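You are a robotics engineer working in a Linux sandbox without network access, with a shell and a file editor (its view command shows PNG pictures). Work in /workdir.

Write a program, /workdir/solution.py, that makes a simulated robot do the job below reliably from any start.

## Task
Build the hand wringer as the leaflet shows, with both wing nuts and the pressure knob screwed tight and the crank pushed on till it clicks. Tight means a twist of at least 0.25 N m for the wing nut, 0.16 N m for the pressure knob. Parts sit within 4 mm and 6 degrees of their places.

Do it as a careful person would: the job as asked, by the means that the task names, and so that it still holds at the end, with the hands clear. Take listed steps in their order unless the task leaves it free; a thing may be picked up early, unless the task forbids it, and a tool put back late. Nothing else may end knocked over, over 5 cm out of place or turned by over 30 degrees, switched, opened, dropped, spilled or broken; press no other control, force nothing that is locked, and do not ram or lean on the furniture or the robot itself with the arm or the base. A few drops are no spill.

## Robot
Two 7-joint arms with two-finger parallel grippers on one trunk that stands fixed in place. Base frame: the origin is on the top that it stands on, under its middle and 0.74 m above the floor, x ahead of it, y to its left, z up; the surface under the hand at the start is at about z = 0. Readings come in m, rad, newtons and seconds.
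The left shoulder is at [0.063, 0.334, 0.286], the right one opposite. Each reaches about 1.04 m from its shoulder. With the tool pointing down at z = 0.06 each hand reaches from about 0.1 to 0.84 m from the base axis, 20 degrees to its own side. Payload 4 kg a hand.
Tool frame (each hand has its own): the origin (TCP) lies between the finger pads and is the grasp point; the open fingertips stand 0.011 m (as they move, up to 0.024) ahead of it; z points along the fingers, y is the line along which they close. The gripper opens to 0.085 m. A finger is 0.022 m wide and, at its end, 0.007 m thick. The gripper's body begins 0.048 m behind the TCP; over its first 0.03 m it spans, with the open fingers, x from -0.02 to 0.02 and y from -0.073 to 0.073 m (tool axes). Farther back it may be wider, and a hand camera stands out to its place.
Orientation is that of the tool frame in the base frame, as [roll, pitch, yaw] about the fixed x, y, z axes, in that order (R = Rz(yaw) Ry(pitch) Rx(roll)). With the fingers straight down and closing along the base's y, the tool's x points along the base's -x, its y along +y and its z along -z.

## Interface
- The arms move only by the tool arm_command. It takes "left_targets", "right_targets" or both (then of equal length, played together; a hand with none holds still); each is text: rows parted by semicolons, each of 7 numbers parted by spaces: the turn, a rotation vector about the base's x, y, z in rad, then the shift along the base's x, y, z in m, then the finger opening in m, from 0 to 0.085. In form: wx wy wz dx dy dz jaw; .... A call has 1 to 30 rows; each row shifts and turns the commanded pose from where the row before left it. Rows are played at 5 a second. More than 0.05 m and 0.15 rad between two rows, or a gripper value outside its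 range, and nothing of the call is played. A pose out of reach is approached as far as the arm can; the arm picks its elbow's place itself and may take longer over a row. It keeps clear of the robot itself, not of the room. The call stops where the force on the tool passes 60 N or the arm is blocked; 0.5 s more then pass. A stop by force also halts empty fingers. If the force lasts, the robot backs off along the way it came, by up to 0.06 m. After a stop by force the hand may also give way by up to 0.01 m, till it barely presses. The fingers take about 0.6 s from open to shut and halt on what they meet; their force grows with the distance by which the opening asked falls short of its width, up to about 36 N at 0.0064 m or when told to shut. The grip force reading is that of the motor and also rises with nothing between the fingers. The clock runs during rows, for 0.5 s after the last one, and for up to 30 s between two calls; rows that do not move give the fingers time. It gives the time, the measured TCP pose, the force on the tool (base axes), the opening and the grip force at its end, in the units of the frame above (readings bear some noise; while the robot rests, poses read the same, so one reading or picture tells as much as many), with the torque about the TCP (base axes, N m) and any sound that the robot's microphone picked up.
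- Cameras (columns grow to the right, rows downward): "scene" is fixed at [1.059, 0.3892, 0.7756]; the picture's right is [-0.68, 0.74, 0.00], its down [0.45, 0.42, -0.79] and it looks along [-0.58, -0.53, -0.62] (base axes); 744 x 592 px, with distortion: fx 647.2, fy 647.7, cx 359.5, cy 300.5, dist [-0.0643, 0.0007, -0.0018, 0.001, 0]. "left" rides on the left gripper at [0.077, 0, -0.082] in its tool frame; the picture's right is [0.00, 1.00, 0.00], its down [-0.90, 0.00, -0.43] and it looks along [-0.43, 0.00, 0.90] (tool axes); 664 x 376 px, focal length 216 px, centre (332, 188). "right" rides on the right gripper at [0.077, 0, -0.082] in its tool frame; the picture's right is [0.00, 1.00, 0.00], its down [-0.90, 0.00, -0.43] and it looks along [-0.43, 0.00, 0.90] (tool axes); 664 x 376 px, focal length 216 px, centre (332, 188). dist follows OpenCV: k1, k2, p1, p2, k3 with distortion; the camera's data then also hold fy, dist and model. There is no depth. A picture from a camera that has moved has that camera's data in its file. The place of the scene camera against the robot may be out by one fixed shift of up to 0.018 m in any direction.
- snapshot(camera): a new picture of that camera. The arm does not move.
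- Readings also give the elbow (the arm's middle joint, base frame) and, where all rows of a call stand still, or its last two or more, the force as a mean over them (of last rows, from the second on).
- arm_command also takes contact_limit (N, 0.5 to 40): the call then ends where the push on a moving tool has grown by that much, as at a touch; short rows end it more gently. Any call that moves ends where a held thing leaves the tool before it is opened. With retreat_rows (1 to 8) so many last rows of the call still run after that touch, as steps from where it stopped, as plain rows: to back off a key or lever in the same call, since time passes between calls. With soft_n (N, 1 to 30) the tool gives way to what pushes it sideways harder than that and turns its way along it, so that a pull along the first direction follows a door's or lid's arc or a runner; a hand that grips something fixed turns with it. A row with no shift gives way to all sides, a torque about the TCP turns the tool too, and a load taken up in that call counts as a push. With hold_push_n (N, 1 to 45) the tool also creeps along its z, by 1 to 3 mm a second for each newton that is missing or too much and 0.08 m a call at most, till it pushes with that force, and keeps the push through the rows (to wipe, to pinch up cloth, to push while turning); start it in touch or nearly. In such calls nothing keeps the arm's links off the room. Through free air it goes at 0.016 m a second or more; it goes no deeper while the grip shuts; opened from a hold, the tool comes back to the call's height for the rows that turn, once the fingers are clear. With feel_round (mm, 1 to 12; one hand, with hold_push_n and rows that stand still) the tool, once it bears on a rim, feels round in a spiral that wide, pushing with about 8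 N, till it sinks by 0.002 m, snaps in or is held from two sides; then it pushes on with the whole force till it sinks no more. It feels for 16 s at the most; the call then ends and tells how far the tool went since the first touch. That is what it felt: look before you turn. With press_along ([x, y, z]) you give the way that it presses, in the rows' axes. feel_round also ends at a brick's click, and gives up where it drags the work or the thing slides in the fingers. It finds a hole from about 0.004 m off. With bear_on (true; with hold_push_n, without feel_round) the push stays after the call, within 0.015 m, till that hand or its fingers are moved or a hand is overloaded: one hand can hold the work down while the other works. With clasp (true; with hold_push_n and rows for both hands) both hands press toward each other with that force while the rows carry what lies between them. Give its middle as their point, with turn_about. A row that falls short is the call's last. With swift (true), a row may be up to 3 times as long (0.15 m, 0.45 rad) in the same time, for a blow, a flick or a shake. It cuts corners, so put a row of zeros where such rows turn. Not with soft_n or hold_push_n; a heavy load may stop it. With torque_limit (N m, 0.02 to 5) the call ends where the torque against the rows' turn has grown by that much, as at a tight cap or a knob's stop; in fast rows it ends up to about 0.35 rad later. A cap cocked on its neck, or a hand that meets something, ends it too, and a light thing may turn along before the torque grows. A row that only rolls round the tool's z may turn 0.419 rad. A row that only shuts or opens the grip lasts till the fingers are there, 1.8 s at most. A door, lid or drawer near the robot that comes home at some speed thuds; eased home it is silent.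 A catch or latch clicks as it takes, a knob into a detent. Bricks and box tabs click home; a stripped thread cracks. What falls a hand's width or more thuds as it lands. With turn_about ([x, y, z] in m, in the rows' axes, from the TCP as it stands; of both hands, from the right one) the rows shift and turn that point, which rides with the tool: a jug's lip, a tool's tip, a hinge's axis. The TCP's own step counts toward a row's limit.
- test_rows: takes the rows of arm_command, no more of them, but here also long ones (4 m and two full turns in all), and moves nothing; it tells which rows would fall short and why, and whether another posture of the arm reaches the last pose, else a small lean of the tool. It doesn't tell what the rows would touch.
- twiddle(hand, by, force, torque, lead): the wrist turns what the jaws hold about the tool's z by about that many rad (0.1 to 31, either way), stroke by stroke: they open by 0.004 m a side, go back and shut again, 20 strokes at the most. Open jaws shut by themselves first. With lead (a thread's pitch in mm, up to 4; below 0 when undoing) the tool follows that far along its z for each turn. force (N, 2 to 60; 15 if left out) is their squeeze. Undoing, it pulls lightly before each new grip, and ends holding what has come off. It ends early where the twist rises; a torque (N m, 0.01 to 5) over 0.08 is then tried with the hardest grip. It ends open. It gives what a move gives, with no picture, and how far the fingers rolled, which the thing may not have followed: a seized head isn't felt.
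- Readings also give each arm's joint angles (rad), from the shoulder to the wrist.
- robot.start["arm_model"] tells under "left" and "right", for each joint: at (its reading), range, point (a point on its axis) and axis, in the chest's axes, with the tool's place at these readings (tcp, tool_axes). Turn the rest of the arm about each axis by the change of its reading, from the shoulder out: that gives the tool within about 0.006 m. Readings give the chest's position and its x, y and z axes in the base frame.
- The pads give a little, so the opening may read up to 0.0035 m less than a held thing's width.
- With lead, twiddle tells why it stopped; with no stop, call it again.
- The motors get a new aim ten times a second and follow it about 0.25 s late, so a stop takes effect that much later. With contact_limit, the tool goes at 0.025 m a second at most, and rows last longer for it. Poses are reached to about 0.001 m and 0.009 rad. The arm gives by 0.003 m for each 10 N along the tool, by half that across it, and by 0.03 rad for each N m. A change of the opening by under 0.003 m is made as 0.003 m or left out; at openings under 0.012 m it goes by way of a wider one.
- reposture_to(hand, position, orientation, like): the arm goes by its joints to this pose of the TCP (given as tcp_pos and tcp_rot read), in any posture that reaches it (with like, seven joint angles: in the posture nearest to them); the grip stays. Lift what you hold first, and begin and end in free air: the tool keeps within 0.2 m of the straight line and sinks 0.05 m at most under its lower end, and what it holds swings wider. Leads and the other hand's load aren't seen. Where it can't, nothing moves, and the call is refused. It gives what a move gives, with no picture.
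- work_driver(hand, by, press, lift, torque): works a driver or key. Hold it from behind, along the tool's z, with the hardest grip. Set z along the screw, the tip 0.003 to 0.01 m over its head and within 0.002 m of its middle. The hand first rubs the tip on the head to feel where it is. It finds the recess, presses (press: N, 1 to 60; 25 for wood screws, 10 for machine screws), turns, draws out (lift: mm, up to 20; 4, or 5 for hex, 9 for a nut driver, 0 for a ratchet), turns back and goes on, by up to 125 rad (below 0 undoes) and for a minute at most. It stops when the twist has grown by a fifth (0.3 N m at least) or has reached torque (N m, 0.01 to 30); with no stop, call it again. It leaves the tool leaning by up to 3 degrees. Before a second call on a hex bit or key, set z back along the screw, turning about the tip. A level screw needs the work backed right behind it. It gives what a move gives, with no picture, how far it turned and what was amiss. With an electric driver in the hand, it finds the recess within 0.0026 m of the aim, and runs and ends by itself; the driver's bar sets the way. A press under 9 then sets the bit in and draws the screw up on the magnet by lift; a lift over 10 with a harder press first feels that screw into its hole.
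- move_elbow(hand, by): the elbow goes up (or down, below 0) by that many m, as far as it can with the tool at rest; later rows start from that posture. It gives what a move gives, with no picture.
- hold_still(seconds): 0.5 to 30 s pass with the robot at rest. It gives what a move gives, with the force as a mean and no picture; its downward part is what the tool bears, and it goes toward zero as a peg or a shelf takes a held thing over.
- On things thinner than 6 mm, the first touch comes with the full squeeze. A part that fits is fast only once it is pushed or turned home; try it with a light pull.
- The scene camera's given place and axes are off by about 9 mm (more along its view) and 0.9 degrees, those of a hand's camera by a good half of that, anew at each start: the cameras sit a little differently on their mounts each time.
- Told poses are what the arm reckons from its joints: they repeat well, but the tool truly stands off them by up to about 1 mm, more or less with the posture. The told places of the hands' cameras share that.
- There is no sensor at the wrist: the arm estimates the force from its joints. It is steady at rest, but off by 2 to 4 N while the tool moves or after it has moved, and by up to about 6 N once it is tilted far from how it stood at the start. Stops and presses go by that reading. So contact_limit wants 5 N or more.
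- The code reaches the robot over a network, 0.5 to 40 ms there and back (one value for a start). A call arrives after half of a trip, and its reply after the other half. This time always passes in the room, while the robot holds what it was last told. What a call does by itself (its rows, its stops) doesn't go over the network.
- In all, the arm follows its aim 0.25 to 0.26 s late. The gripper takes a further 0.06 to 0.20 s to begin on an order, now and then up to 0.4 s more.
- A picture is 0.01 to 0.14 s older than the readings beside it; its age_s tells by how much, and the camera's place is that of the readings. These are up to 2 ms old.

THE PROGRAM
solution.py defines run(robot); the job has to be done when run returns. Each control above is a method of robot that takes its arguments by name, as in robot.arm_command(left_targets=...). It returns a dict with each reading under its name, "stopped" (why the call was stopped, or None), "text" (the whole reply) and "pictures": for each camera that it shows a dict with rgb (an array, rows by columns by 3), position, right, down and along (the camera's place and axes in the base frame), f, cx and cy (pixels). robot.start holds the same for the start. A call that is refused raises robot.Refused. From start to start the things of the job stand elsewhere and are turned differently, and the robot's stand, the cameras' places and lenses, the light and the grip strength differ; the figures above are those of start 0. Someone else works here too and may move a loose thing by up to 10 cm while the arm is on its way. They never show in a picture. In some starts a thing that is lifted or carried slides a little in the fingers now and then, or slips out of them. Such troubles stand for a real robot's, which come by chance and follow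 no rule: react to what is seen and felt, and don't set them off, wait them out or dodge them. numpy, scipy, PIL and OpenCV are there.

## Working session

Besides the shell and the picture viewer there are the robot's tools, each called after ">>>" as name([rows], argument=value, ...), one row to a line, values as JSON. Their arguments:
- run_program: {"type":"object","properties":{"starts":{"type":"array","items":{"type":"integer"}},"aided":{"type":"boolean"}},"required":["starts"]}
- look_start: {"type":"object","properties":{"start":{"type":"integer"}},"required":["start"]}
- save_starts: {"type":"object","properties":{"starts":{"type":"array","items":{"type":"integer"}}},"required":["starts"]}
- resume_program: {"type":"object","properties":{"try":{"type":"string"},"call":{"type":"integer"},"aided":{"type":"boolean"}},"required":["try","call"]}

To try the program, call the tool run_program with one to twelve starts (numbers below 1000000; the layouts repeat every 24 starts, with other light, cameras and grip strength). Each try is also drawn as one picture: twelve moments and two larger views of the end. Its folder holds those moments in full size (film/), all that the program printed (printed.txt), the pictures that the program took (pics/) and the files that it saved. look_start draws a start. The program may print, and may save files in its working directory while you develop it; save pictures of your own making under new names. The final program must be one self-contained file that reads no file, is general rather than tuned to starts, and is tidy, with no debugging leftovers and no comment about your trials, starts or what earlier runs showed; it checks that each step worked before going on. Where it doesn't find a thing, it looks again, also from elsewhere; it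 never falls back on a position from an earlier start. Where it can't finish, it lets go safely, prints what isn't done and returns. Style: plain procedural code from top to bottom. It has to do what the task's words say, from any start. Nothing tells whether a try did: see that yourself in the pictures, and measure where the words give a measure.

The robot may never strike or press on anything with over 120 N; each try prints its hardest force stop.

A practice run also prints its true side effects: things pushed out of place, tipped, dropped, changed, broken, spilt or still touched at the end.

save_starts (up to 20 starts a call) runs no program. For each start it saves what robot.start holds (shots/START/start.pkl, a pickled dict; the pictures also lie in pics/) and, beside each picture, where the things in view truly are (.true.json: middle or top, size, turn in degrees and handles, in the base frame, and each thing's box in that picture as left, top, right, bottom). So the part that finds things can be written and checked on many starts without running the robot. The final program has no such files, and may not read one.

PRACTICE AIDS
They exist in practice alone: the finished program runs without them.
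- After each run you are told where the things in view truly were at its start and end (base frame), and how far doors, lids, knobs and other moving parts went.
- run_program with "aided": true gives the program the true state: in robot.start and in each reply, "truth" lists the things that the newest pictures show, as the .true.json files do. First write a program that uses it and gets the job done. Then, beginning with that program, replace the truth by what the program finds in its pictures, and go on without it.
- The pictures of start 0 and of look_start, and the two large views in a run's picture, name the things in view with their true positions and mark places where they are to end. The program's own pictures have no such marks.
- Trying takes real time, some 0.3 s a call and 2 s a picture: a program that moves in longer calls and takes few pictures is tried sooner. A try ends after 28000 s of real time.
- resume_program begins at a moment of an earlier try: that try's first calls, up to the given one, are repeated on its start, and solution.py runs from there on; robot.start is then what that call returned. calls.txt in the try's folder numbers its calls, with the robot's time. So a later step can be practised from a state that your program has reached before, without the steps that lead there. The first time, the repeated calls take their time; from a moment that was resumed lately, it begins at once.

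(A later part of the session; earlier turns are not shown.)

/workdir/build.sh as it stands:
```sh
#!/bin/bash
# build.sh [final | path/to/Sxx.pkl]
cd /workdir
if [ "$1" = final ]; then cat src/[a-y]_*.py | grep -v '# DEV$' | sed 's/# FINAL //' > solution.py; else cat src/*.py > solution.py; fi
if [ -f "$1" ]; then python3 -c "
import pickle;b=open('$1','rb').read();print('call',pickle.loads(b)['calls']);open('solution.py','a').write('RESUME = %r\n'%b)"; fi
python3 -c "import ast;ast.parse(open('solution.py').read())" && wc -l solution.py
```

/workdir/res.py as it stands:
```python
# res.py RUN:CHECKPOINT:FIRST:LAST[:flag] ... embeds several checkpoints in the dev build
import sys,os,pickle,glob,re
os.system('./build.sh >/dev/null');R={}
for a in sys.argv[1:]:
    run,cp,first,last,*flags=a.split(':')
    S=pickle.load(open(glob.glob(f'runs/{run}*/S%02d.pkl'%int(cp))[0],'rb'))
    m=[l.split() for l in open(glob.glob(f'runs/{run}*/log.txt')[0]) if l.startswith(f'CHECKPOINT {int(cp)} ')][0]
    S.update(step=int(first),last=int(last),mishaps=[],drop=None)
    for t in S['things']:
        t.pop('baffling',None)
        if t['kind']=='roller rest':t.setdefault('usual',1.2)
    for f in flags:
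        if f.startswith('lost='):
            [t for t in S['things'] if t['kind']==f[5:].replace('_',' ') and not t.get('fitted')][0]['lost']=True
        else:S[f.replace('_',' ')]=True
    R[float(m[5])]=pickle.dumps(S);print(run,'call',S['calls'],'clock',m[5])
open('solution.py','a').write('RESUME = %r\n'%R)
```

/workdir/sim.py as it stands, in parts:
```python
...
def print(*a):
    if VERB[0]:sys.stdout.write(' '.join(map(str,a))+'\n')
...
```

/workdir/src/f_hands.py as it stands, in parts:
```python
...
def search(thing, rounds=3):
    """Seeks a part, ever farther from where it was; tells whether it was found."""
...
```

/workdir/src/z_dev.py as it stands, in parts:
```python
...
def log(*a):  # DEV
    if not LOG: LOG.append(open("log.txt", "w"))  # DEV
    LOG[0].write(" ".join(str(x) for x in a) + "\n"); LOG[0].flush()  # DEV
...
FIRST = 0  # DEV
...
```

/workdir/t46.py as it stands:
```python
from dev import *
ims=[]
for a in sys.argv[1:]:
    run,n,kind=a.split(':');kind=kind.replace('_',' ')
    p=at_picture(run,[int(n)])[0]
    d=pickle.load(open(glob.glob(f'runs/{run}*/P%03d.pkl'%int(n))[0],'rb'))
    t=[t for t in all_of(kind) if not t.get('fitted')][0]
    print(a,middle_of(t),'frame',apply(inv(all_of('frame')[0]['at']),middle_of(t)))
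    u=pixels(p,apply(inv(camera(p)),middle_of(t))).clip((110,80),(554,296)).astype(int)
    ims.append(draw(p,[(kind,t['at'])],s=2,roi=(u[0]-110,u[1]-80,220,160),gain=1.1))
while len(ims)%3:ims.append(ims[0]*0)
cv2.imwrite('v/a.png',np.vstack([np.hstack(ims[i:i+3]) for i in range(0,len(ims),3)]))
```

>>> resume_program(try="025_start113", call=477, aided=true)

```text
start 113: the program ran to its end; ended at 1924 s after 158 calls; force stops 0; side effects: none; picture: runs/027_start113/film.png
truly, at the start (base frame, m): drip pan middle [0.166, 0.283, 0.011], turned -137.0 degrees; lower bearing middle [0.491, -0.243, 0.013], turned 46.0 degrees; upper bearing middle [0.568, -0.11, 0.013], turned 7.0 degrees; lower bearing middle [0.605, -0.056, 0.013], turned -174.0 degrees; upper bearing middle [0.56, -0.013, 0.013], turned 104.0 degrees; lower roller middle [0.582, -0.259, 0.026], turned 135.0 degrees; upper roller middle [0.651, -0.303, 0.026], turned 135.0 degrees; leaf spring middle [0.206, 0.2, 0.01], turned -134.0 degrees; top bar middle [0.787, -0.366, 0.01], turned -163.0 degrees; wringer washer middle [0.501, 0.04, 0.017], turned 138.0 degrees; wringer washer middle [0.461, 0.076, 0.017], turned 138.0 degrees; feed board middle [0.214, 0.017, 0.006], turned 43.0 degrees; wing nut middle [0.408, -0.007, 0.011], turned -176.0 degrees; wing nut middle [0.27, 0.175, 0.011], turned 19.0 degrees; pressure knob middle [0.24, 0.14, 0.017], turned 76.0 degrees; wringer crank middle [0.349, 0.221, 0.012], turned -97.0 degrees
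truly, at the end (base frame, m): drip pan middle [0.38, -0.101, 0.032], turned -51.0 degrees; lower bearing middle [0.491, -0.243, 0.013], turned 46.0 degrees; upper bearing middle [0.567, -0.109, 0.013], turned 7.0 degrees; lower bearing middle [0.443, -0.197, 0.069], turned -45.0 degrees; upper bearing middle [0.56, -0.013, 0.013], turned 104.0 degrees; lower roller middle [0.582, -0.259, 0.026], turned 135.0 degrees; upper roller middle [0.651, -0.303, 0.026], turned 135.0 degrees; leaf spring middle [0.206, 0.2, 0.01], turned -134.0 degrees; top bar middle [0.787, -0.366, 0.01], turned -163.0 degrees; wringer washer middle [0.501, 0.04, 0.017], turned 138.0 degrees; wringer washer middle [0.461, 0.076, 0.017], turned 138.0 degrees; feed board middle [0.214, 0.017, 0.006], turned 43.0 degrees; wing nut middle [0.408, -0.007, 0.011], turned -176.0 degrees; wing nut middle [0.27, 0.175, 0.011], turned 19.0 degrees; pressure knob middle [0.24, 0.14, 0.017], turned 76.0 degrees; wringer crank middle [0.349, 0.221, 0.012], turned -97.0 degrees
Trying again: the right hand found no way to its goal.
The wringer is built.
```

>>> resume_program(try="025_start118", call=441, aided=true)

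```text
start 118: the program ran to its end; ended at 1438 s after 40 calls; force stops 0; side effects: none; picture: runs/028_start118/film.png
truly, at the start (base frame, m): drip pan middle [0.32, 0.187, 0.011], turned 1.0 degrees; lower bearing middle [0.313, -0.19, 0.013], turned 97.0 degrees; upper bearing middle [0.255, -0.423, 0.013], turned -63.0 degrees; lower bearing middle [0.347, -0.304, 0.013], turned 136.0 degrees; upper bearing middle [0.322, -0.364, 0.013], turned -76.0 degrees; lower roller middle [0.243, -0.489, 0.026], turned 90.0 degrees; upper roller middle [0.26, -0.569, 0.026], turned 90.0 degrees; leaf spring middle [0.225, 0.095, 0.01], turned -180.0 degrees; top bar middle [0.256, -0.693, 0.01], turned -157.0 degrees; wringer washer middle [0.404, -0.19, 0.017], turned 91.0 degrees; wringer washer middle [0.403, -0.136, 0.017], turned 91.0 degrees; feed board middle [0.212, 0.031, 0.006], turned 177.0 degrees; wing nut middle [0.317, -0.11, 0.011], turned -37.0 degrees; wing nut middle [0.108, -0.047, 0.011], turned 154.0 degrees; pressure knob middle [0.276, 0.037, 0.028], turned 48.0 degrees; wringer crank middle [0.096, 0.163, 0.012], turned -156.0 degrees
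truly, at the end (base frame, m): drip pan middle [0.175, -0.239, 0.027], turned 90.0 degrees; lower bearing middle [0.313, -0.19, 0.013], turned 97.0 degrees; upper bearing middle [0.255, -0.423, 0.013], turned -63.0 degrees; lower bearing middle [0.347, -0.304, 0.013], turned 136.0 degrees; upper bearing middle [0.322, -0.364, 0.013], turned -76.0 degrees; lower roller middle [0.243, -0.489, 0.026], turned 90.0 degrees; upper roller middle [0.26, -0.569, 0.026], turned 90.0 degrees; leaf spring middle [0.225, 0.095, 0.01], turned -180.0 degrees; top bar middle [0.256, -0.693, 0.01], turned -157.0 degrees; wringer washer middle [0.404, -0.19, 0.017], turned 91.0 degrees; wringer washer middle [0.403, -0.136, 0.017], turned 91.0 degrees; feed board middle [0.212, 0.031, 0.006], turned 177.0 degrees; wing nut middle [0.307, -0.135, 0.008], turned -68.0 degrees; wing nut middle [0.108, -0.047, 0.011], turned 154.0 degrees; pressure knob middle [0.276, 0.037, 0.028], turned 48.0 degrees; wringer crank middle [0.096, 0.163, 0.012], turned -156.0 degrees
The wringer is built.
```

>>> resume_program(try="025_start123", call=363, aided=true)

```text
start 123: the program ran to its end; ended at 1450 s after 108 calls; force stops 0; side effects: none; picture: runs/029_start123/film.png
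truly, at the start (base frame, m): drip pan middle [0.279, 0.227, 0.011], turned -18.0 degrees; lower bearing middle [0.438, -0.159, 0.013], turned 102.0 degrees; upper bearing middle [0.473, -0.446, 0.013], turned -7.0 degrees; lower bearing middle [0.22, -0.389, 0.013], turned -97.0 degrees; upper bearing middle [0.428, -0.078, 0.013], turned 158.0 degrees; lower roller middle [0.393, -0.539, 0.026], turned 90.0 degrees; upper roller middle [0.41, -0.619, 0.026], turned 90.0 degrees; leaf spring middle [0.275, 0.072, 0.01], turned -169.0 degrees; top bar middle [0.254, -0.802, 0.01], turned 82.0 degrees; wringer washer middle [0.462, -0.372, 0.017], turned 84.0 degrees; wringer washer middle [0.468, -0.318, 0.017], turned 84.0 degrees; feed board middle [0.337, -0.012, 0.006], turned -177.0 degrees; wing nut middle [0.537, -0.203, 0.011], turned -82.0 degrees; wing nut middle [0.521, -0.139, 0.011], turned 25.0 degrees; pressure knob middle [0.345, -0.09, 0.017], turned 51.0 degrees; wringer crank middle [0.56, 0.022, 0.012], turned 38.0 degrees
truly, at the end (base frame, m): drip pan middle [0.326, -0.288, 0.027], turned 90.0 degrees; lower bearing middle [0.438, -0.159, 0.013], turned 102.0 degrees; upper bearing middle [0.473, -0.446, 0.013], turned -7.0 degrees; lower bearing middle [0.326, -0.402, 0.069], turned -90.0 degrees; upper bearing middle [0.428, -0.078, 0.013], turned 158.0 degrees; lower roller middle [0.393, -0.539, 0.026], turned 90.0 degrees; upper roller middle [0.41, -0.619, 0.026], turned 90.0 degrees; leaf spring middle [0.275, 0.072, 0.01], turned -169.0 degrees; top bar middle [0.254, -0.802, 0.01], turned 82.0 degrees; wringer washer middle [0.462, -0.372, 0.017], turned 84.0 degrees; wringer washer middle [0.468, -0.318, 0.017], turned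 84.0 degrees; feed board middle [0.337, -0.012, 0.006], turned -177.0 degrees; wing nut middle [0.537, -0.203, 0.011], turned -82.0 degrees; wing nut middle [0.521, -0.139, 0.011], turned 25.0 degrees; pressure knob middle [0.345, -0.09, 0.017], turned 51.0 degrees; wringer crank middle [0.56, 0.022, 0.012], turned 38.0 degrees
The wringer is built.
```

>>> resume_program(try="025_start120", call=383, aided=true)

```text
start 120: the program ran to its end; ended at 1231 s after 75 calls; force stops 0; side effects: wr high1 on the floor; picture: runs/030_start120/film.png
truly, at the start (base frame, m): drip pan middle [0.475, 0.198, 0.011], turned 157.0 degrees; lower bearing middle [0.453, -0.41, 0.013], turned 70.0 degrees; upper bearing middle [0.571, -0.595, 0.013], turned 24.0 degrees; lower bearing middle [0.369, -0.457, 0.013], turned -27.0 degrees; upper bearing middle [0.548, -0.53, 0.013], turned 165.0 degrees; lower roller middle [0.364, -0.537, 0.026], turned 93.0 degrees; upper roller middle [0.386, -0.616, 0.026], turned 93.0 degrees; leaf spring middle [0.372, 0.064, 0.01], turned 178.0 degrees; top bar middle [0.356, -0.77, 0.01], turned 15.0 degrees; wringer washer middle [0.559, -0.277, 0.017], turned 89.0 degrees; wringer washer middle [0.56, -0.223, 0.017], turned 89.0 degrees; feed board middle [0.312, -0.044, 0.006], turned -162.0 degrees; wing nut middle [0.497, -0.148, 0.011], turned 93.0 degrees; wing nut middle [0.49, -0.345, 0.011], turned 140.0 degrees; pressure knob middle [0.47, -0.253, 0.017], turned 14.0 degrees; wringer crank middle [0.56, 0.022, 0.012], turned 163.0 degrees
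truly, at the end (base frame, m): drip pan middle [0.326, -0.29, 0.027], turned 90.0 degrees; lower bearing middle [0.326, -0.402, 0.069], turned 90.0 degrees; upper bearing middle [0.571, -0.595, 0.013], turned 24.0 degrees; lower bearing middle [0.325, -0.178, 0.069], turned 90.0 degrees; lower roller middle [0.325, -0.273, 0.078], turned 0.0 degrees; upper roller middle [0.326, -0.29, 0.118], turned 0.0 degrees; leaf spring middle [0.324, -0.29, 0.144], turned -90.0 degrees; top bar middle [0.325, -0.29, 0.175], turned -90.0 degrees; wringer washer middle [0.559, -0.277, 0.017], turned 89.0 degrees; wringer washer middle [0.56, -0.223, 0.017], turned 89.0 degrees; feed board middle [0.312, -0.044, 0.006], turned -162.0 degrees; wing nut middle [0.497, -0.148, 0.011], turned 93.0 degrees; wing nut middle [0.49, -0.345, 0.011], turned 140.0 degrees; pressure knob middle [0.47, -0.253, 0.017], turned 14.0 degrees; wringer crank middle [0.56, 0.022, 0.012], turned 163.0 degrees; leaflet middle [0.083, -0.622, 0.133], turned 84.0 degrees
The wringer is built.
```

```bash
cd /workdir
grep -E "^PLAN|^DRAG|^TROUBLE|^FATAL|^located|^refound|gripped|^plan|TRUTH" runs/026*/log.txt | cut -c1-160; grep -A14 "^DRAG" runs/026*/log.txt | head -0; awk '/^DRAG/{n++} n==1' runs/026*/log.txt | grep -E -A1 "contact_limit" | head -12 | cut -c1-175;  echo; grep -E "^PLAN|^DRAG|^TROUBLE|^FATAL|^located|^refound|gripped|^plan|TRUTH|stopped" runs/027*/log.txt | cut -c1-160
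```

```text
refound washer 2.07 moved [-0.097  0.157 -0.048] 0.1 low -0.1
refound pressure knob 1.61 moved [ 0.673 -0.031 -0.341] 1.3 low -1.0
refound feed board 1.83 moved [ 1.128  1.354 -0.385] 179.7 low -0.1
refound rack 2.01 moved [2.647 0.956 0.301] 1.9 low -0.2
plan washer 16 32
DRAG washer ('left', array([ 0.,  0., -1.]), array([-0.023,  0.019,  0.   ]))
refound washer 1.97 moved [-8.941  7.009 -0.026] 1.3 low -0.0
refound pressure knob 1.62 moved [ 0.476 -0.373 -0.42 ] 1.0 low -0.9
refound feed board 1.83 moved [ 0.977  0.823 -0.397] 179.8 low -0.1
refound rack 2.02 moved [-0.125 -0.247  0.027] 0.1 low -0.2
plan washer 24 32
PLAN washer [('right', 0.3, 0.0), ('right', 1.2, 0.002)]  [ 0.  0. -1.] [ 0.     0.    24.677] 
refound washer 1.93 moved [0.094 0.319 0.126] 0.4 low 0.1
  gripped washer 22.0 of 22.2 42.3
TROUBLE the washer slipped out of the fingers
located washer flat False best 12 1.10 first -0.21
located washer flat False best 0 1.11 first 1.11
refound wing nut 1.86 moved [ 0.687  1.168 -0.612] 0.9 low -1.1
refound feed board 1.76 moved [ 0.916  1.932 -1.974] 179.8 low -1.7
plan washer 0 32
DRAG washer None
located washer flat False best 8 1.12 first 1.04
located washer flat False best 6 1.13 first 1.11
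refound wing nut 2.06 moved [ 0.486  1.247 -0.687] 1.1 low -1.2
refound feed board 1.79 moved [ 0.916  1.826 -1.451] 179.8 low -1.2
plan washer 0 32
DRAG washer None
FATAL no grip was found that moves the washer
567 arm_command {'contact_limit': 14} 1441.5 
    left off [-0.283  0.91  -0.077] 0.0 q [ 1.004  1.175 -0.037  0.745  0.035  1.222  0.716] F [0.1 0.4 0. ] T [-0.11  0.05  0.12] w 0.0
568 arm_command {'contact_limit': 8} 1443.2 stopped in row 5 (left hand): the force on the tool changed by as much as was asked; the commanded pose now lies on the row's line,
    left off [-0.483  0.41   7.423] 0.0 q [ 1.004  1.182 -0.037  0.745  0.037  1.215  0.714] F [1.4 1.8 0.2] T [-0.11  0.32  0.12] w 0.0
--
570 arm_command {'contact_limit': 25} 1445.6 
    left off [ 0.881 -0.484  1.6  ] 0.3 q [ 1.014  1.098 -0.04   0.941  0.042  1.098  0.695] F [2.1 0.3 3.7] T [-0.13  0.13  0.03] w 0.0
--
590 arm_command {'contact_limit': 10} 1509.5 
    right off [ 0.052 -0.117  1.476] 0.0 q [-0.202  0.749 -0.67   2.155  0.93   0.557 -0.902] F [-0.9  0.6  3.3] T [-0.07  0.04  0.08] w 36.3

located lower bearing flat False best 2 0.74 first 0.68
located lower bearing flat False best 0 0.70 first 0.70
  TRUTH 134 est-true [-3.867 -1.567  0.214] yaw 176.4 176.0 tilt 90 true in frame [ 51.36  -83.9    35.037]
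refound lower bearing 1.73 moved [ 0.072 -0.367  0.153] 0.8 low -0.1
refound upper bearing 2.11 moved [ 0.83   1.086 -0.506] 1.2 low -1.1
refound lower roller 1.45 moved [ 0.112 -0.084  0.87 ] 0.1 low 6.4
refound upper bearing 2.09 moved [-0.444  0.121 -0.519] 0.8 low -0.4
refound wing nut 1.85 moved [-0.51  -0.002 -1.09 ] 1.6 low -1.4
refound washer 1.38 moved [-0.498 -0.166  0.659] 1.6 low 16.0
refound feed board 2.02 moved [-0.834  1.133 -0.417] 0.7 low -0.4
plan lower bearing 0 224
PLAN lower bearing [('right', 1.3, 0.0), ('right', 0.4, 0.0)] rough [-0.091 -0.972 -0.215] [ 1.708 18.186 17.012] [ 0.227 -0.219  0.018]
  TRUTH 136 est-true [-3.867 -1.567  0.214] yaw 176.4 176.0 tilt 90 true in frame [ 51.36  -83.9    35.037]
  gripped lower bearing 45.2 of 46.4 38.4
523 arm_command {'contact_limit': 10} 1636.2 stopped in row 5 (right hand): the force on the tool changed by as much as was asked; the commanded pose now lies o
plan lower bearing 40 224
PLAN lower bearing [('left', 0.0, 0.0), ('left', 0.0, 0.0)] carry [ 0. -1.  0.] [ 0.    29.011 13.   ] [ 0.231 -0.211  0.015]
refound lower bearing 1.69 moved [ 6.633 -8.427  0.883] 83.9 low -0.2
  TRUTH 138 est-true [-0.233 -1.755 -0.548] yaw -118.6 89.0 tilt 90 true in frame [-159.293    5.274   18.63 ]
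plan lower bearing 48 224
PLAN lower bearing [('left', 0.0, 0.0), ('left', 0.0, 0.0)]  [-1.  0. -0.] [22.743  0.    13.   ] [ 0.231 -0.229  0.018]
refound lower bearing 1.67 moved [ 0.618  0.103 -0.456] 0.9 low -0.7
  TRUTH 140 est-true [ 0.385 -1.651 -1.004] yaw -143.6 89.0 tilt 90 true in frame [-159.293    5.274   18.63 ]
  gripped lower bearing 29.6 of 29.6 38.4
plan lower bearing 96 224
PLAN lower bearing [('right', 1.4, 0.0), ('right', 1.4, 0.0)]  [-0.707  0.    -0.707] [22.082  0.    29.082] 
refound lower bearing 1.73 moved [-0.158 -0.285 -0.531] 179.9 low -0.6
  TRUTH 142 est-true [-0.158 -0.285 -1.031] yaw 99.2 135.0 tilt 90 true in frame [-159.291   15.174   18.64 ]
  gripped lower bearing 29.6 of 29.6 38.6
TROUBLE the right hand found no way to its goal
571 arm_command {'contact_limit': 10} 1785.8 stopped in row 8 (right hand): the force on the tool changed by as much as was asked; the commanded pose now lies o
refound lower bearing 1.51 moved [ 0.219 -0.416 -0.044] 0.9 low -0.3
located lower bearing flat True best 0 0.87 first 0.87
refound lower bearing 1.86 moved [0.229 0.162 0.456] 179.9 low 0.3
  TRUTH 151 est-true [-0.648 -0.87  -0.074] yaw -113.0 134.0 tilt 90 true in frame [-157.876   15.173   18.643]
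refound feed board 1.77 moved [-0.576  0.675 -0.538] 0.1 low -0.3
plan lower bearing 96 224
PLAN lower bearing [('left', 1.3, 0.0), ('left', 1.3, 0.0)]  [ 0.707  0.    -0.707] [-22.082   0.     29.082] 
refound lower bearing 1.72 moved [ 0.125 -0.836 -0.608] 0.3 low -0.3
  TRUTH 153 est-true [-0.523 -1.706 -0.683] yaw 147.4 134.0 tilt 90 true in frame [-157.876   15.173   18.643]
  gripped lower bearing 29.6 of 29.6 39.2
  TRUTH 155 est-true [-0.573 -0.833 -0.429] yaw -135.2 -45.0 tilt 1 true in frame [   1.496 -112.321  186.892]
  TRUTH 157 est-true [-0.791 -1.221 -0.02 ] yaw -135.0 -45.0 tilt 0 true in frame [   0.36  -112.203   68.889]
```

```bash
cd /workdir && cat > t52.py <<'E'
import glob,re
for d in sorted(glob.glob('runs/0[12]*')+glob.glob('runs/03*')):
    try:L=open(d+'/log.txt').read().splitlines()
    except: continue
    for i,l in enumerate(L):
        if l.startswith('PLAN washer') and '24.677' in l:
            seg=[]
            for m in L[i+1:]:
                if m.startswith(('PLAN','CHECKPOINT')):break
                seg.append(m)
            g=[k for k,m in enumerate(seg) if 'gripped' in m]
            if not g:print(d[5:],'no grip');continue
            w=[m.split()[-1] for m in seg[g[0]-3:] if ' off ' in m and m.split()[0]==l.split("'")[1]][:9]
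            F=[re.search(r'F \[(.*?)\]',m)[1].split()[2] for m in seg[g[0]-3:g[0]] if ' off ' in m]
            print(d[5:],' '.join(w),'Fz',F,[m.split('slid')[1][:32] for m in seg if 'held washer' in m][:1],[m[:30] for m in seg if m.startswith(('TROUBLE','DROP'))])
E
python3 t52.py | cut -c1-200; python3 t46.py 026_start112:$(ls runs/026*/P*.pkl | tail -1 | grep -o '[0-9]*.pkl' | cut -d. -f1):washer; ls runs/026*/F*
```

```text
010_start0 36.8 14.0 36.1 36.1 Fz ['0.5', '3.8'] [] []
010_start0 36.1 14.0 36.1 36.1 Fz ['0.', '3.6'] [] []
010_start0 36.1 14.0 36.1 36.1 Fz ['1.1', '4.3'] [] []
010_start0 36.1 14.0 36.1 36.1 Fz ['-0.2', '3.7'] [] []
010_start0 36.1 14.0 36.1 36.1 Fz ['0.6', '2.3'] [] []
010_start0 36.1 14.0 36.1 36.1 Fz ['1.7', '3.6'] [] []
010_start0 36.1 22.1 22.1 14.0 85.1 85.1 85.1 85.1 85.1 Fz ['2.2', '2.8'] [] ['TROUBLE the washer slipped out']
010_start0 no grip
021_start78 36.7 22.1 22.1 22.1 22.1 22.1 22.1 22.1 22.1 Fz ['5.5', '12.3'] [' [-1.526 -0.141 -2.377] 3.8 0.74'] ['TROUBLE the washer slipped out']
021_start78 35.9 21.6 21.6 21.6 21.6 21.6 21.6 21.6 21.6 Fz ['8.', '10.4'] [' [-2.177 -0.321 -2.585] 0.1 0.73'] []
025_start112 36.0 20.5 20.5 20.5 20.5 20.5 20.5 20.5 20.5 Fz ['2.6', '5.8'] [' [-1.253 -0.209 -1.139] 0.1 0.68'] []
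025_start114 36.7 21.1 4.3 84.8 84.8 84.8 84.8 84.8 84.8 Fz ['8.7', '12.4'] [] ['TROUBLE the washer slipped out']
025_start114 36.0 20.4 20.4 20.4 20.4 20.4 20.4 20.4 20.4 Fz ['5.7', '7.1'] [' [ 0.652 -0.08  -3.904] 0.1 0.86'] []
025_start116 36.0 22.0 22.0 22.0 22.0 22.0 22.0 85.3 85.3 Fz ['7.9', '9.9'] [' [ 0.862  0.087 -4.29 ] 0.1 0.75'] ['TROUBLE the washer slipped out']
025_start116 36.9 21.7 21.7 21.7 4.7 84.9 84.9 84.9 84.9 Fz ['7.4', '10.3'] [] ['TROUBLE the washer slipped out']
025_start116 36.0 20.5 20.5 20.5 20.5 20.5 20.5 20.5 20.5 Fz ['3.8', '3.8'] [' [-0.432  0.002 -0.175] 0.0 0.61'] []
025_start119 36.9 21.6 21.6 21.6 21.6 21.6 21.6 21.6 21.6 Fz ['8.5', '11.1'] [' [-1.088  0.039 -3.729] 0.0 0.64'] []
026_start112 36.3 22.0 22.0 22.0 22.0 22.0 22.0 22.0 3.7 Fz ['3.3', '5.2'] [' [ 1.337 -0.022 -4.375] 3.9 0.64'] ['TROUBLE the washer slipped out']
026_start112:147:washer [ 0.255 -0.196  0.179] frame [-0.019  0.095  0.179]
runs/026_start112/F123.png
runs/026_start112/F125.png
runs/026_start112/F127.png
runs/026_start112/F137.png
runs/026_start112/F147.png
```

```bash
cd /workdir && wc -l src/*.py && cat build.sh && ls -d tries/* 2>/dev/null | tail -5; ls
```

```text
   307 src/a_head.py
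   300 src/b_motion.py
   365 src/c_sight.py
   303 src/d_survey.py
   143 src/d_tumble.py
   388 src/e_plan.py
   560 src/f_hands.py
    38 src/y_run.py
    69 src/z_dev.py
  2473 total
#!/bin/bash
# build.sh [final | path/to/Sxx.pkl]
cd /workdir
if [ "$1" = final ]; then cat src/[a-y]_*.py | grep -v '# DEV$' | sed 's/# FINAL //' > solution.py; else cat src/*.py > solution.py; fi
if [ -f "$1" ]; then python3 -c "
import pickle;b=open('$1','rb').read();print('call',pickle.loads(b)['calls']);open('solution.py','a').write('RESUME = %r\n'%b)"; fi
python3 -c "import ast;ast.parse(open('solution.py').read())" && wc -l solution.py
build.sh
c0.py
dev.py
drops.py
e.py
e1.py
e2.py
e3.py
ed.py
errs.py
exp.sh
f1.pkl
f1.py
f2.pkl
f2.py
f3.pkl
f3.py
f4.pkl
f4.py
f5.py
fit0.py
geo.py
lefts.py
lib0.py
m_frame.py
m_parts.py
mont.py
old_head.py
pics
psim.sh
res.py
runs
seg.sh
shots
show.sh
sim.py
slips.py
solution.py
src
stack.py
start0
t1.py
t10.py
t11.py
t12.py
t13.py
t14.py
t15.py
t16.py
t17.py
t18.py
t19.py
t2.py
t20.py
t21.py
t22.py
t23.py
t24.py
t25.py
t26.py
t27.py
t28.py
t29.py
t3.py
t30.py
t31.py
t32.py
t33.py
t34.py
t35.py
t36.py
t37.py
t38.py
t4.py
t40.py
t41.py
t42.py
t43.py
t44.py
t45.py
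t46.py
t47.py
t48.py
t49.py
t5.py
t50.py
t51.py
t52.py
t6.py
t7.py
t8.py
t9.py
tr.py
v
x0.py
x1.py
zoom.py
```

```bash
cd /workdir && cat src/y_run.py src/z_dev.py
```

```text
def fit(kind, side):
    """Does one step of the leaflet."""
    thing = next(thing for thing in all_of(kind) if not thing.get("fitted"))
    bring(thing, goal_of(kind, side))
    thing["fitted"] = True
    if not thing.get("fast", True):
        raise RuntimeError(f"the {kind} didn't become tight")
    if kind == "crank":
        hang_down(thing)


def run(robot):
    STATE.clear()
    STATE.update(robot=robot, reading=robot.start, things=[{"kind": "mast", "at": np.eye(4)}], mishaps=[], floor=0.265)
    for hand in HANDS:
        if RESUME: break  # DEV
        set_up_arm(hand)
    undone = list(STEPS)
    try:
        if not resume(robot): map_the_top()  # DEV
        # FINAL map_the_top()
        for step in STEPS:
            if dev_step(step, undone): continue  # DEV
            fit(*step)
            undone.remove(step)
    except (RuntimeError, robot.Refused) as trouble:
        print(f"Stopped: {trouble}. Not done: {', '.join(kind for kind, _ in undone)}.")
    for hand in HANDS:
        try:
            put_aside(hand)
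            park(hand)
        except (RuntimeError, robot.Refused) as trouble:
            print(f"The {hand} hand isn't clear: {trouble}.")
    if not undone:
        print("The wringer is built.")
    checkpoint(16)  # DEV


import pickle, time, os  # DEV
np.set_printoptions(precision=3, suppress=True, linewidth=220)  # DEV
LOG = []  # DEV
RESUME = None  # DEV
def log(*a):  # DEV
    if not LOG: LOG.append(open("log.txt", "w"))  # DEV
    LOG[0].write(" ".join(str(x) for x in a) + "\n"); LOG[0].flush()  # DEV
def keep_picture(hand, shot, picture):  # DEV
    n = STATE["count"] = STATE.get("count", -1) + 1  # DEV
    picture["number"] = n  # DEV
    state = {"things": [dict(t) for t in STATE["things"]], "mount": STATE[hand]["mount"], "arms": {h: STATE[h] for h in HANDS}}  # DEV
    reading = {k: v for k, v in STATE["reading"].items() if k not in ("pictures", "text", "truth", "arm_model")}  # DEV
    shot = dict(shot); shot["rgb"] = cv2.imencode(".png", shot["rgb"])[1]  # DEV
    pickle.dump({"hand": hand, "shot": shot, "reading": reading, "state": state, "truth": STATE.get("truth")}, open("P%03d.pkl" % n, "wb"))  # DEV
    log("picture", n, hand, "cam-aim", (picture["tool"][:3, 3] - STATE[hand]["aim"][:3, 3]) / MM, "cam-tcp", (picture["tool"][:3, 3] - tool(hand)[:3, 3]) / MM)  # DEV
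def keep_fit(pictures, thing, T):  # DEV
    shape, ims = SHAPES[thing["kind"]], []  # DEV
    for p in pictures:  # DEV
        C = camera(p); im = (255 * (p["rgb"][:, :, ::-1] / 255.) ** 0.75).astype(np.uint8)  # DEV
        U = pixels(p, apply(inv(C) @ T, shape["points"])); lo = np.maximum(U.min(0) - 25, 0).astype(int); hi = np.minimum(U.max(0) + 25, (664, 376)).astype(int)  # DEV
        if np.any(hi - lo < 5): continue  # DEV
        s = int(np.clip(450 / (hi - lo).max(), 1, 5)); im = cv2.resize(im[lo[1]:hi[1], lo[0]:hi[0]], None, fx=s, fy=s, interpolation=cv2.INTER_CUBIC)  # DEV
        for a in pixels(p, apply(inv(C) @ T, shape["at"][visible_edges(p, shape, T, C, p["hands"] + models(near_things(thing, T)))])):  # DEV
            cv2.circle(im, tuple((((a - lo + .5) * s - .5) * 16).astype(int)), 10, (255, 0, 255), -1, cv2.LINE_AA, 4)  # DEV
        ims.append(im)  # DEV
    if ims: cv2.imwrite("F%03d.png" % STATE["count"], np.hstack([np.pad(i, ((0, max(len(j) for j in ims) - len(i)), (0, 4), (0, 0))) for i in ims]))  # DEV
    for t in STATE.get("truth") or []:  # DEV
        if t["name"].endswith(thing["kind"]) and np.linalg.norm(t["centre"] - apply(T, shape["middle"])) < 0.03:  # DEV
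            log("  TRUTH", STATE["count"], "est-true", (apply(T, shape["middle"]) - t["centre"]) / MM, "yaw %.1f" % heading_of(T[:3, 0]), t.get("yaw"), "tilt", t.get("tilt"), "true in frame", apply(inv(all_of("frame")[0]["at"]), t["centre"]) / MM)  # DEV
def checkpoint(step):  # DEV
    STATE["step"] = step; log("CHECKPOINT", step, "calls", STATE.get("calls"), "clock", STATE["reading"]["clock"], "cpu %.0f" % time.process_time())  # DEV
    pickle.dump({k: v for k, v in STATE.items() if k not in ("robot", "reading")}, open("S%02d.pkl" % step, "wb"))  # DEV
def resume(robot):  # DEV
    if RESUME: STATE.update(pickle.loads(RESUME[min(RESUME, key=lambda clock: abs(clock - robot.start["clock"]))]))  # DEV
    return bool(RESUME)  # DEV
def dev_step(step, undone):  # DEV
    number = STEPS.index(step)  # DEV
    if STATE.get("last", 99) >= number >= max(STATE.get("step", 0), FIRST):  # DEV
        checkpoint(number); dev_plan_drop(number); STATE["began"] = STATE["reading"]["clock"]  # DEV
        try: fit(*step)  # DEV
        except RuntimeError as trouble:  # DEV
            log("FATAL", trouble)  # DEV
            if number in (1, 2, 3, 4, 8) or number < 9 and not DROPS: raise  # DEV
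            print("FATAL", trouble); [put_aside(h) for h in HANDS]; return True  # DEV
    undone.remove(step)  # DEV
    return True  # DEV
FIRST = 0  # DEV
DROPS = False  # DEV
def dev_plan_drop(number):  # DEV
    if not DROPS: return  # DEV
    seed = STATE.setdefault("seed", int(STATE["robot"].start["pictures"]["scene"]["rgb"].sum()) if "scene" in STATE["robot"].start["pictures"] else 0)  # DEV
    rng = np.random.default_rng([seed, number])  # DEV
    STATE["drop"] = [rng.uniform(0.0, 4), None, rng] if rng.random() < 0.42 else None  # DEV
def dev_drop(hand):  # DEV
    d = STATE.get("drop")  # DEV
    if not d: return  # DEV
    d[1] = d[1] or STATE["reading"]["clock"]  # DEV
    if STATE["reading"]["clock"] - d[1] > d[0]:  # DEV
        STATE["drop"] = None; held = STATE[hand]["held"]; rng = d[2]; tilt = 0  # DEV
        if rng.random() < 0.6:  # DEV
            for _ in range(12):  # DEV
                A = STATE[hand]["aim"]; t = rng.uniform(15, 55); G = about(A[:3, 3], turn(apply(turn(Z, rng.uniform(0, 360)), X), t)) @ A  # DEV
                q = posture(hand, G, reading(hand, "joint angles"), 100)  # DEV
                if q is not None and np.abs(q - reading(hand, "joint angles")).max() < 1.3 and room_now(hand, q) > 0 and way_clear(hand, line(A, G), 0.008, 0.008):  # DEV
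                    glide(hand, G); tilt = t; break  # DEV
        log("DROP", held["thing"]["kind"], "%.1f" % (STATE["reading"]["clock"] - d[1]), "tilt %.0f" % tilt, middle_of(held["thing"]), "in frame", apply(inv(all_of("frame")[0]["at"]), middle_of(held["thing"])))  # DEV
        for w in (min(0.085, held["width"] + 0.006), STATE[hand]["jaw"]): order("arm_command", **{hand + "_targets": "; ".join(["0 0 0 0 0 0 %.4f" % w] * 4)})  # DEV
```

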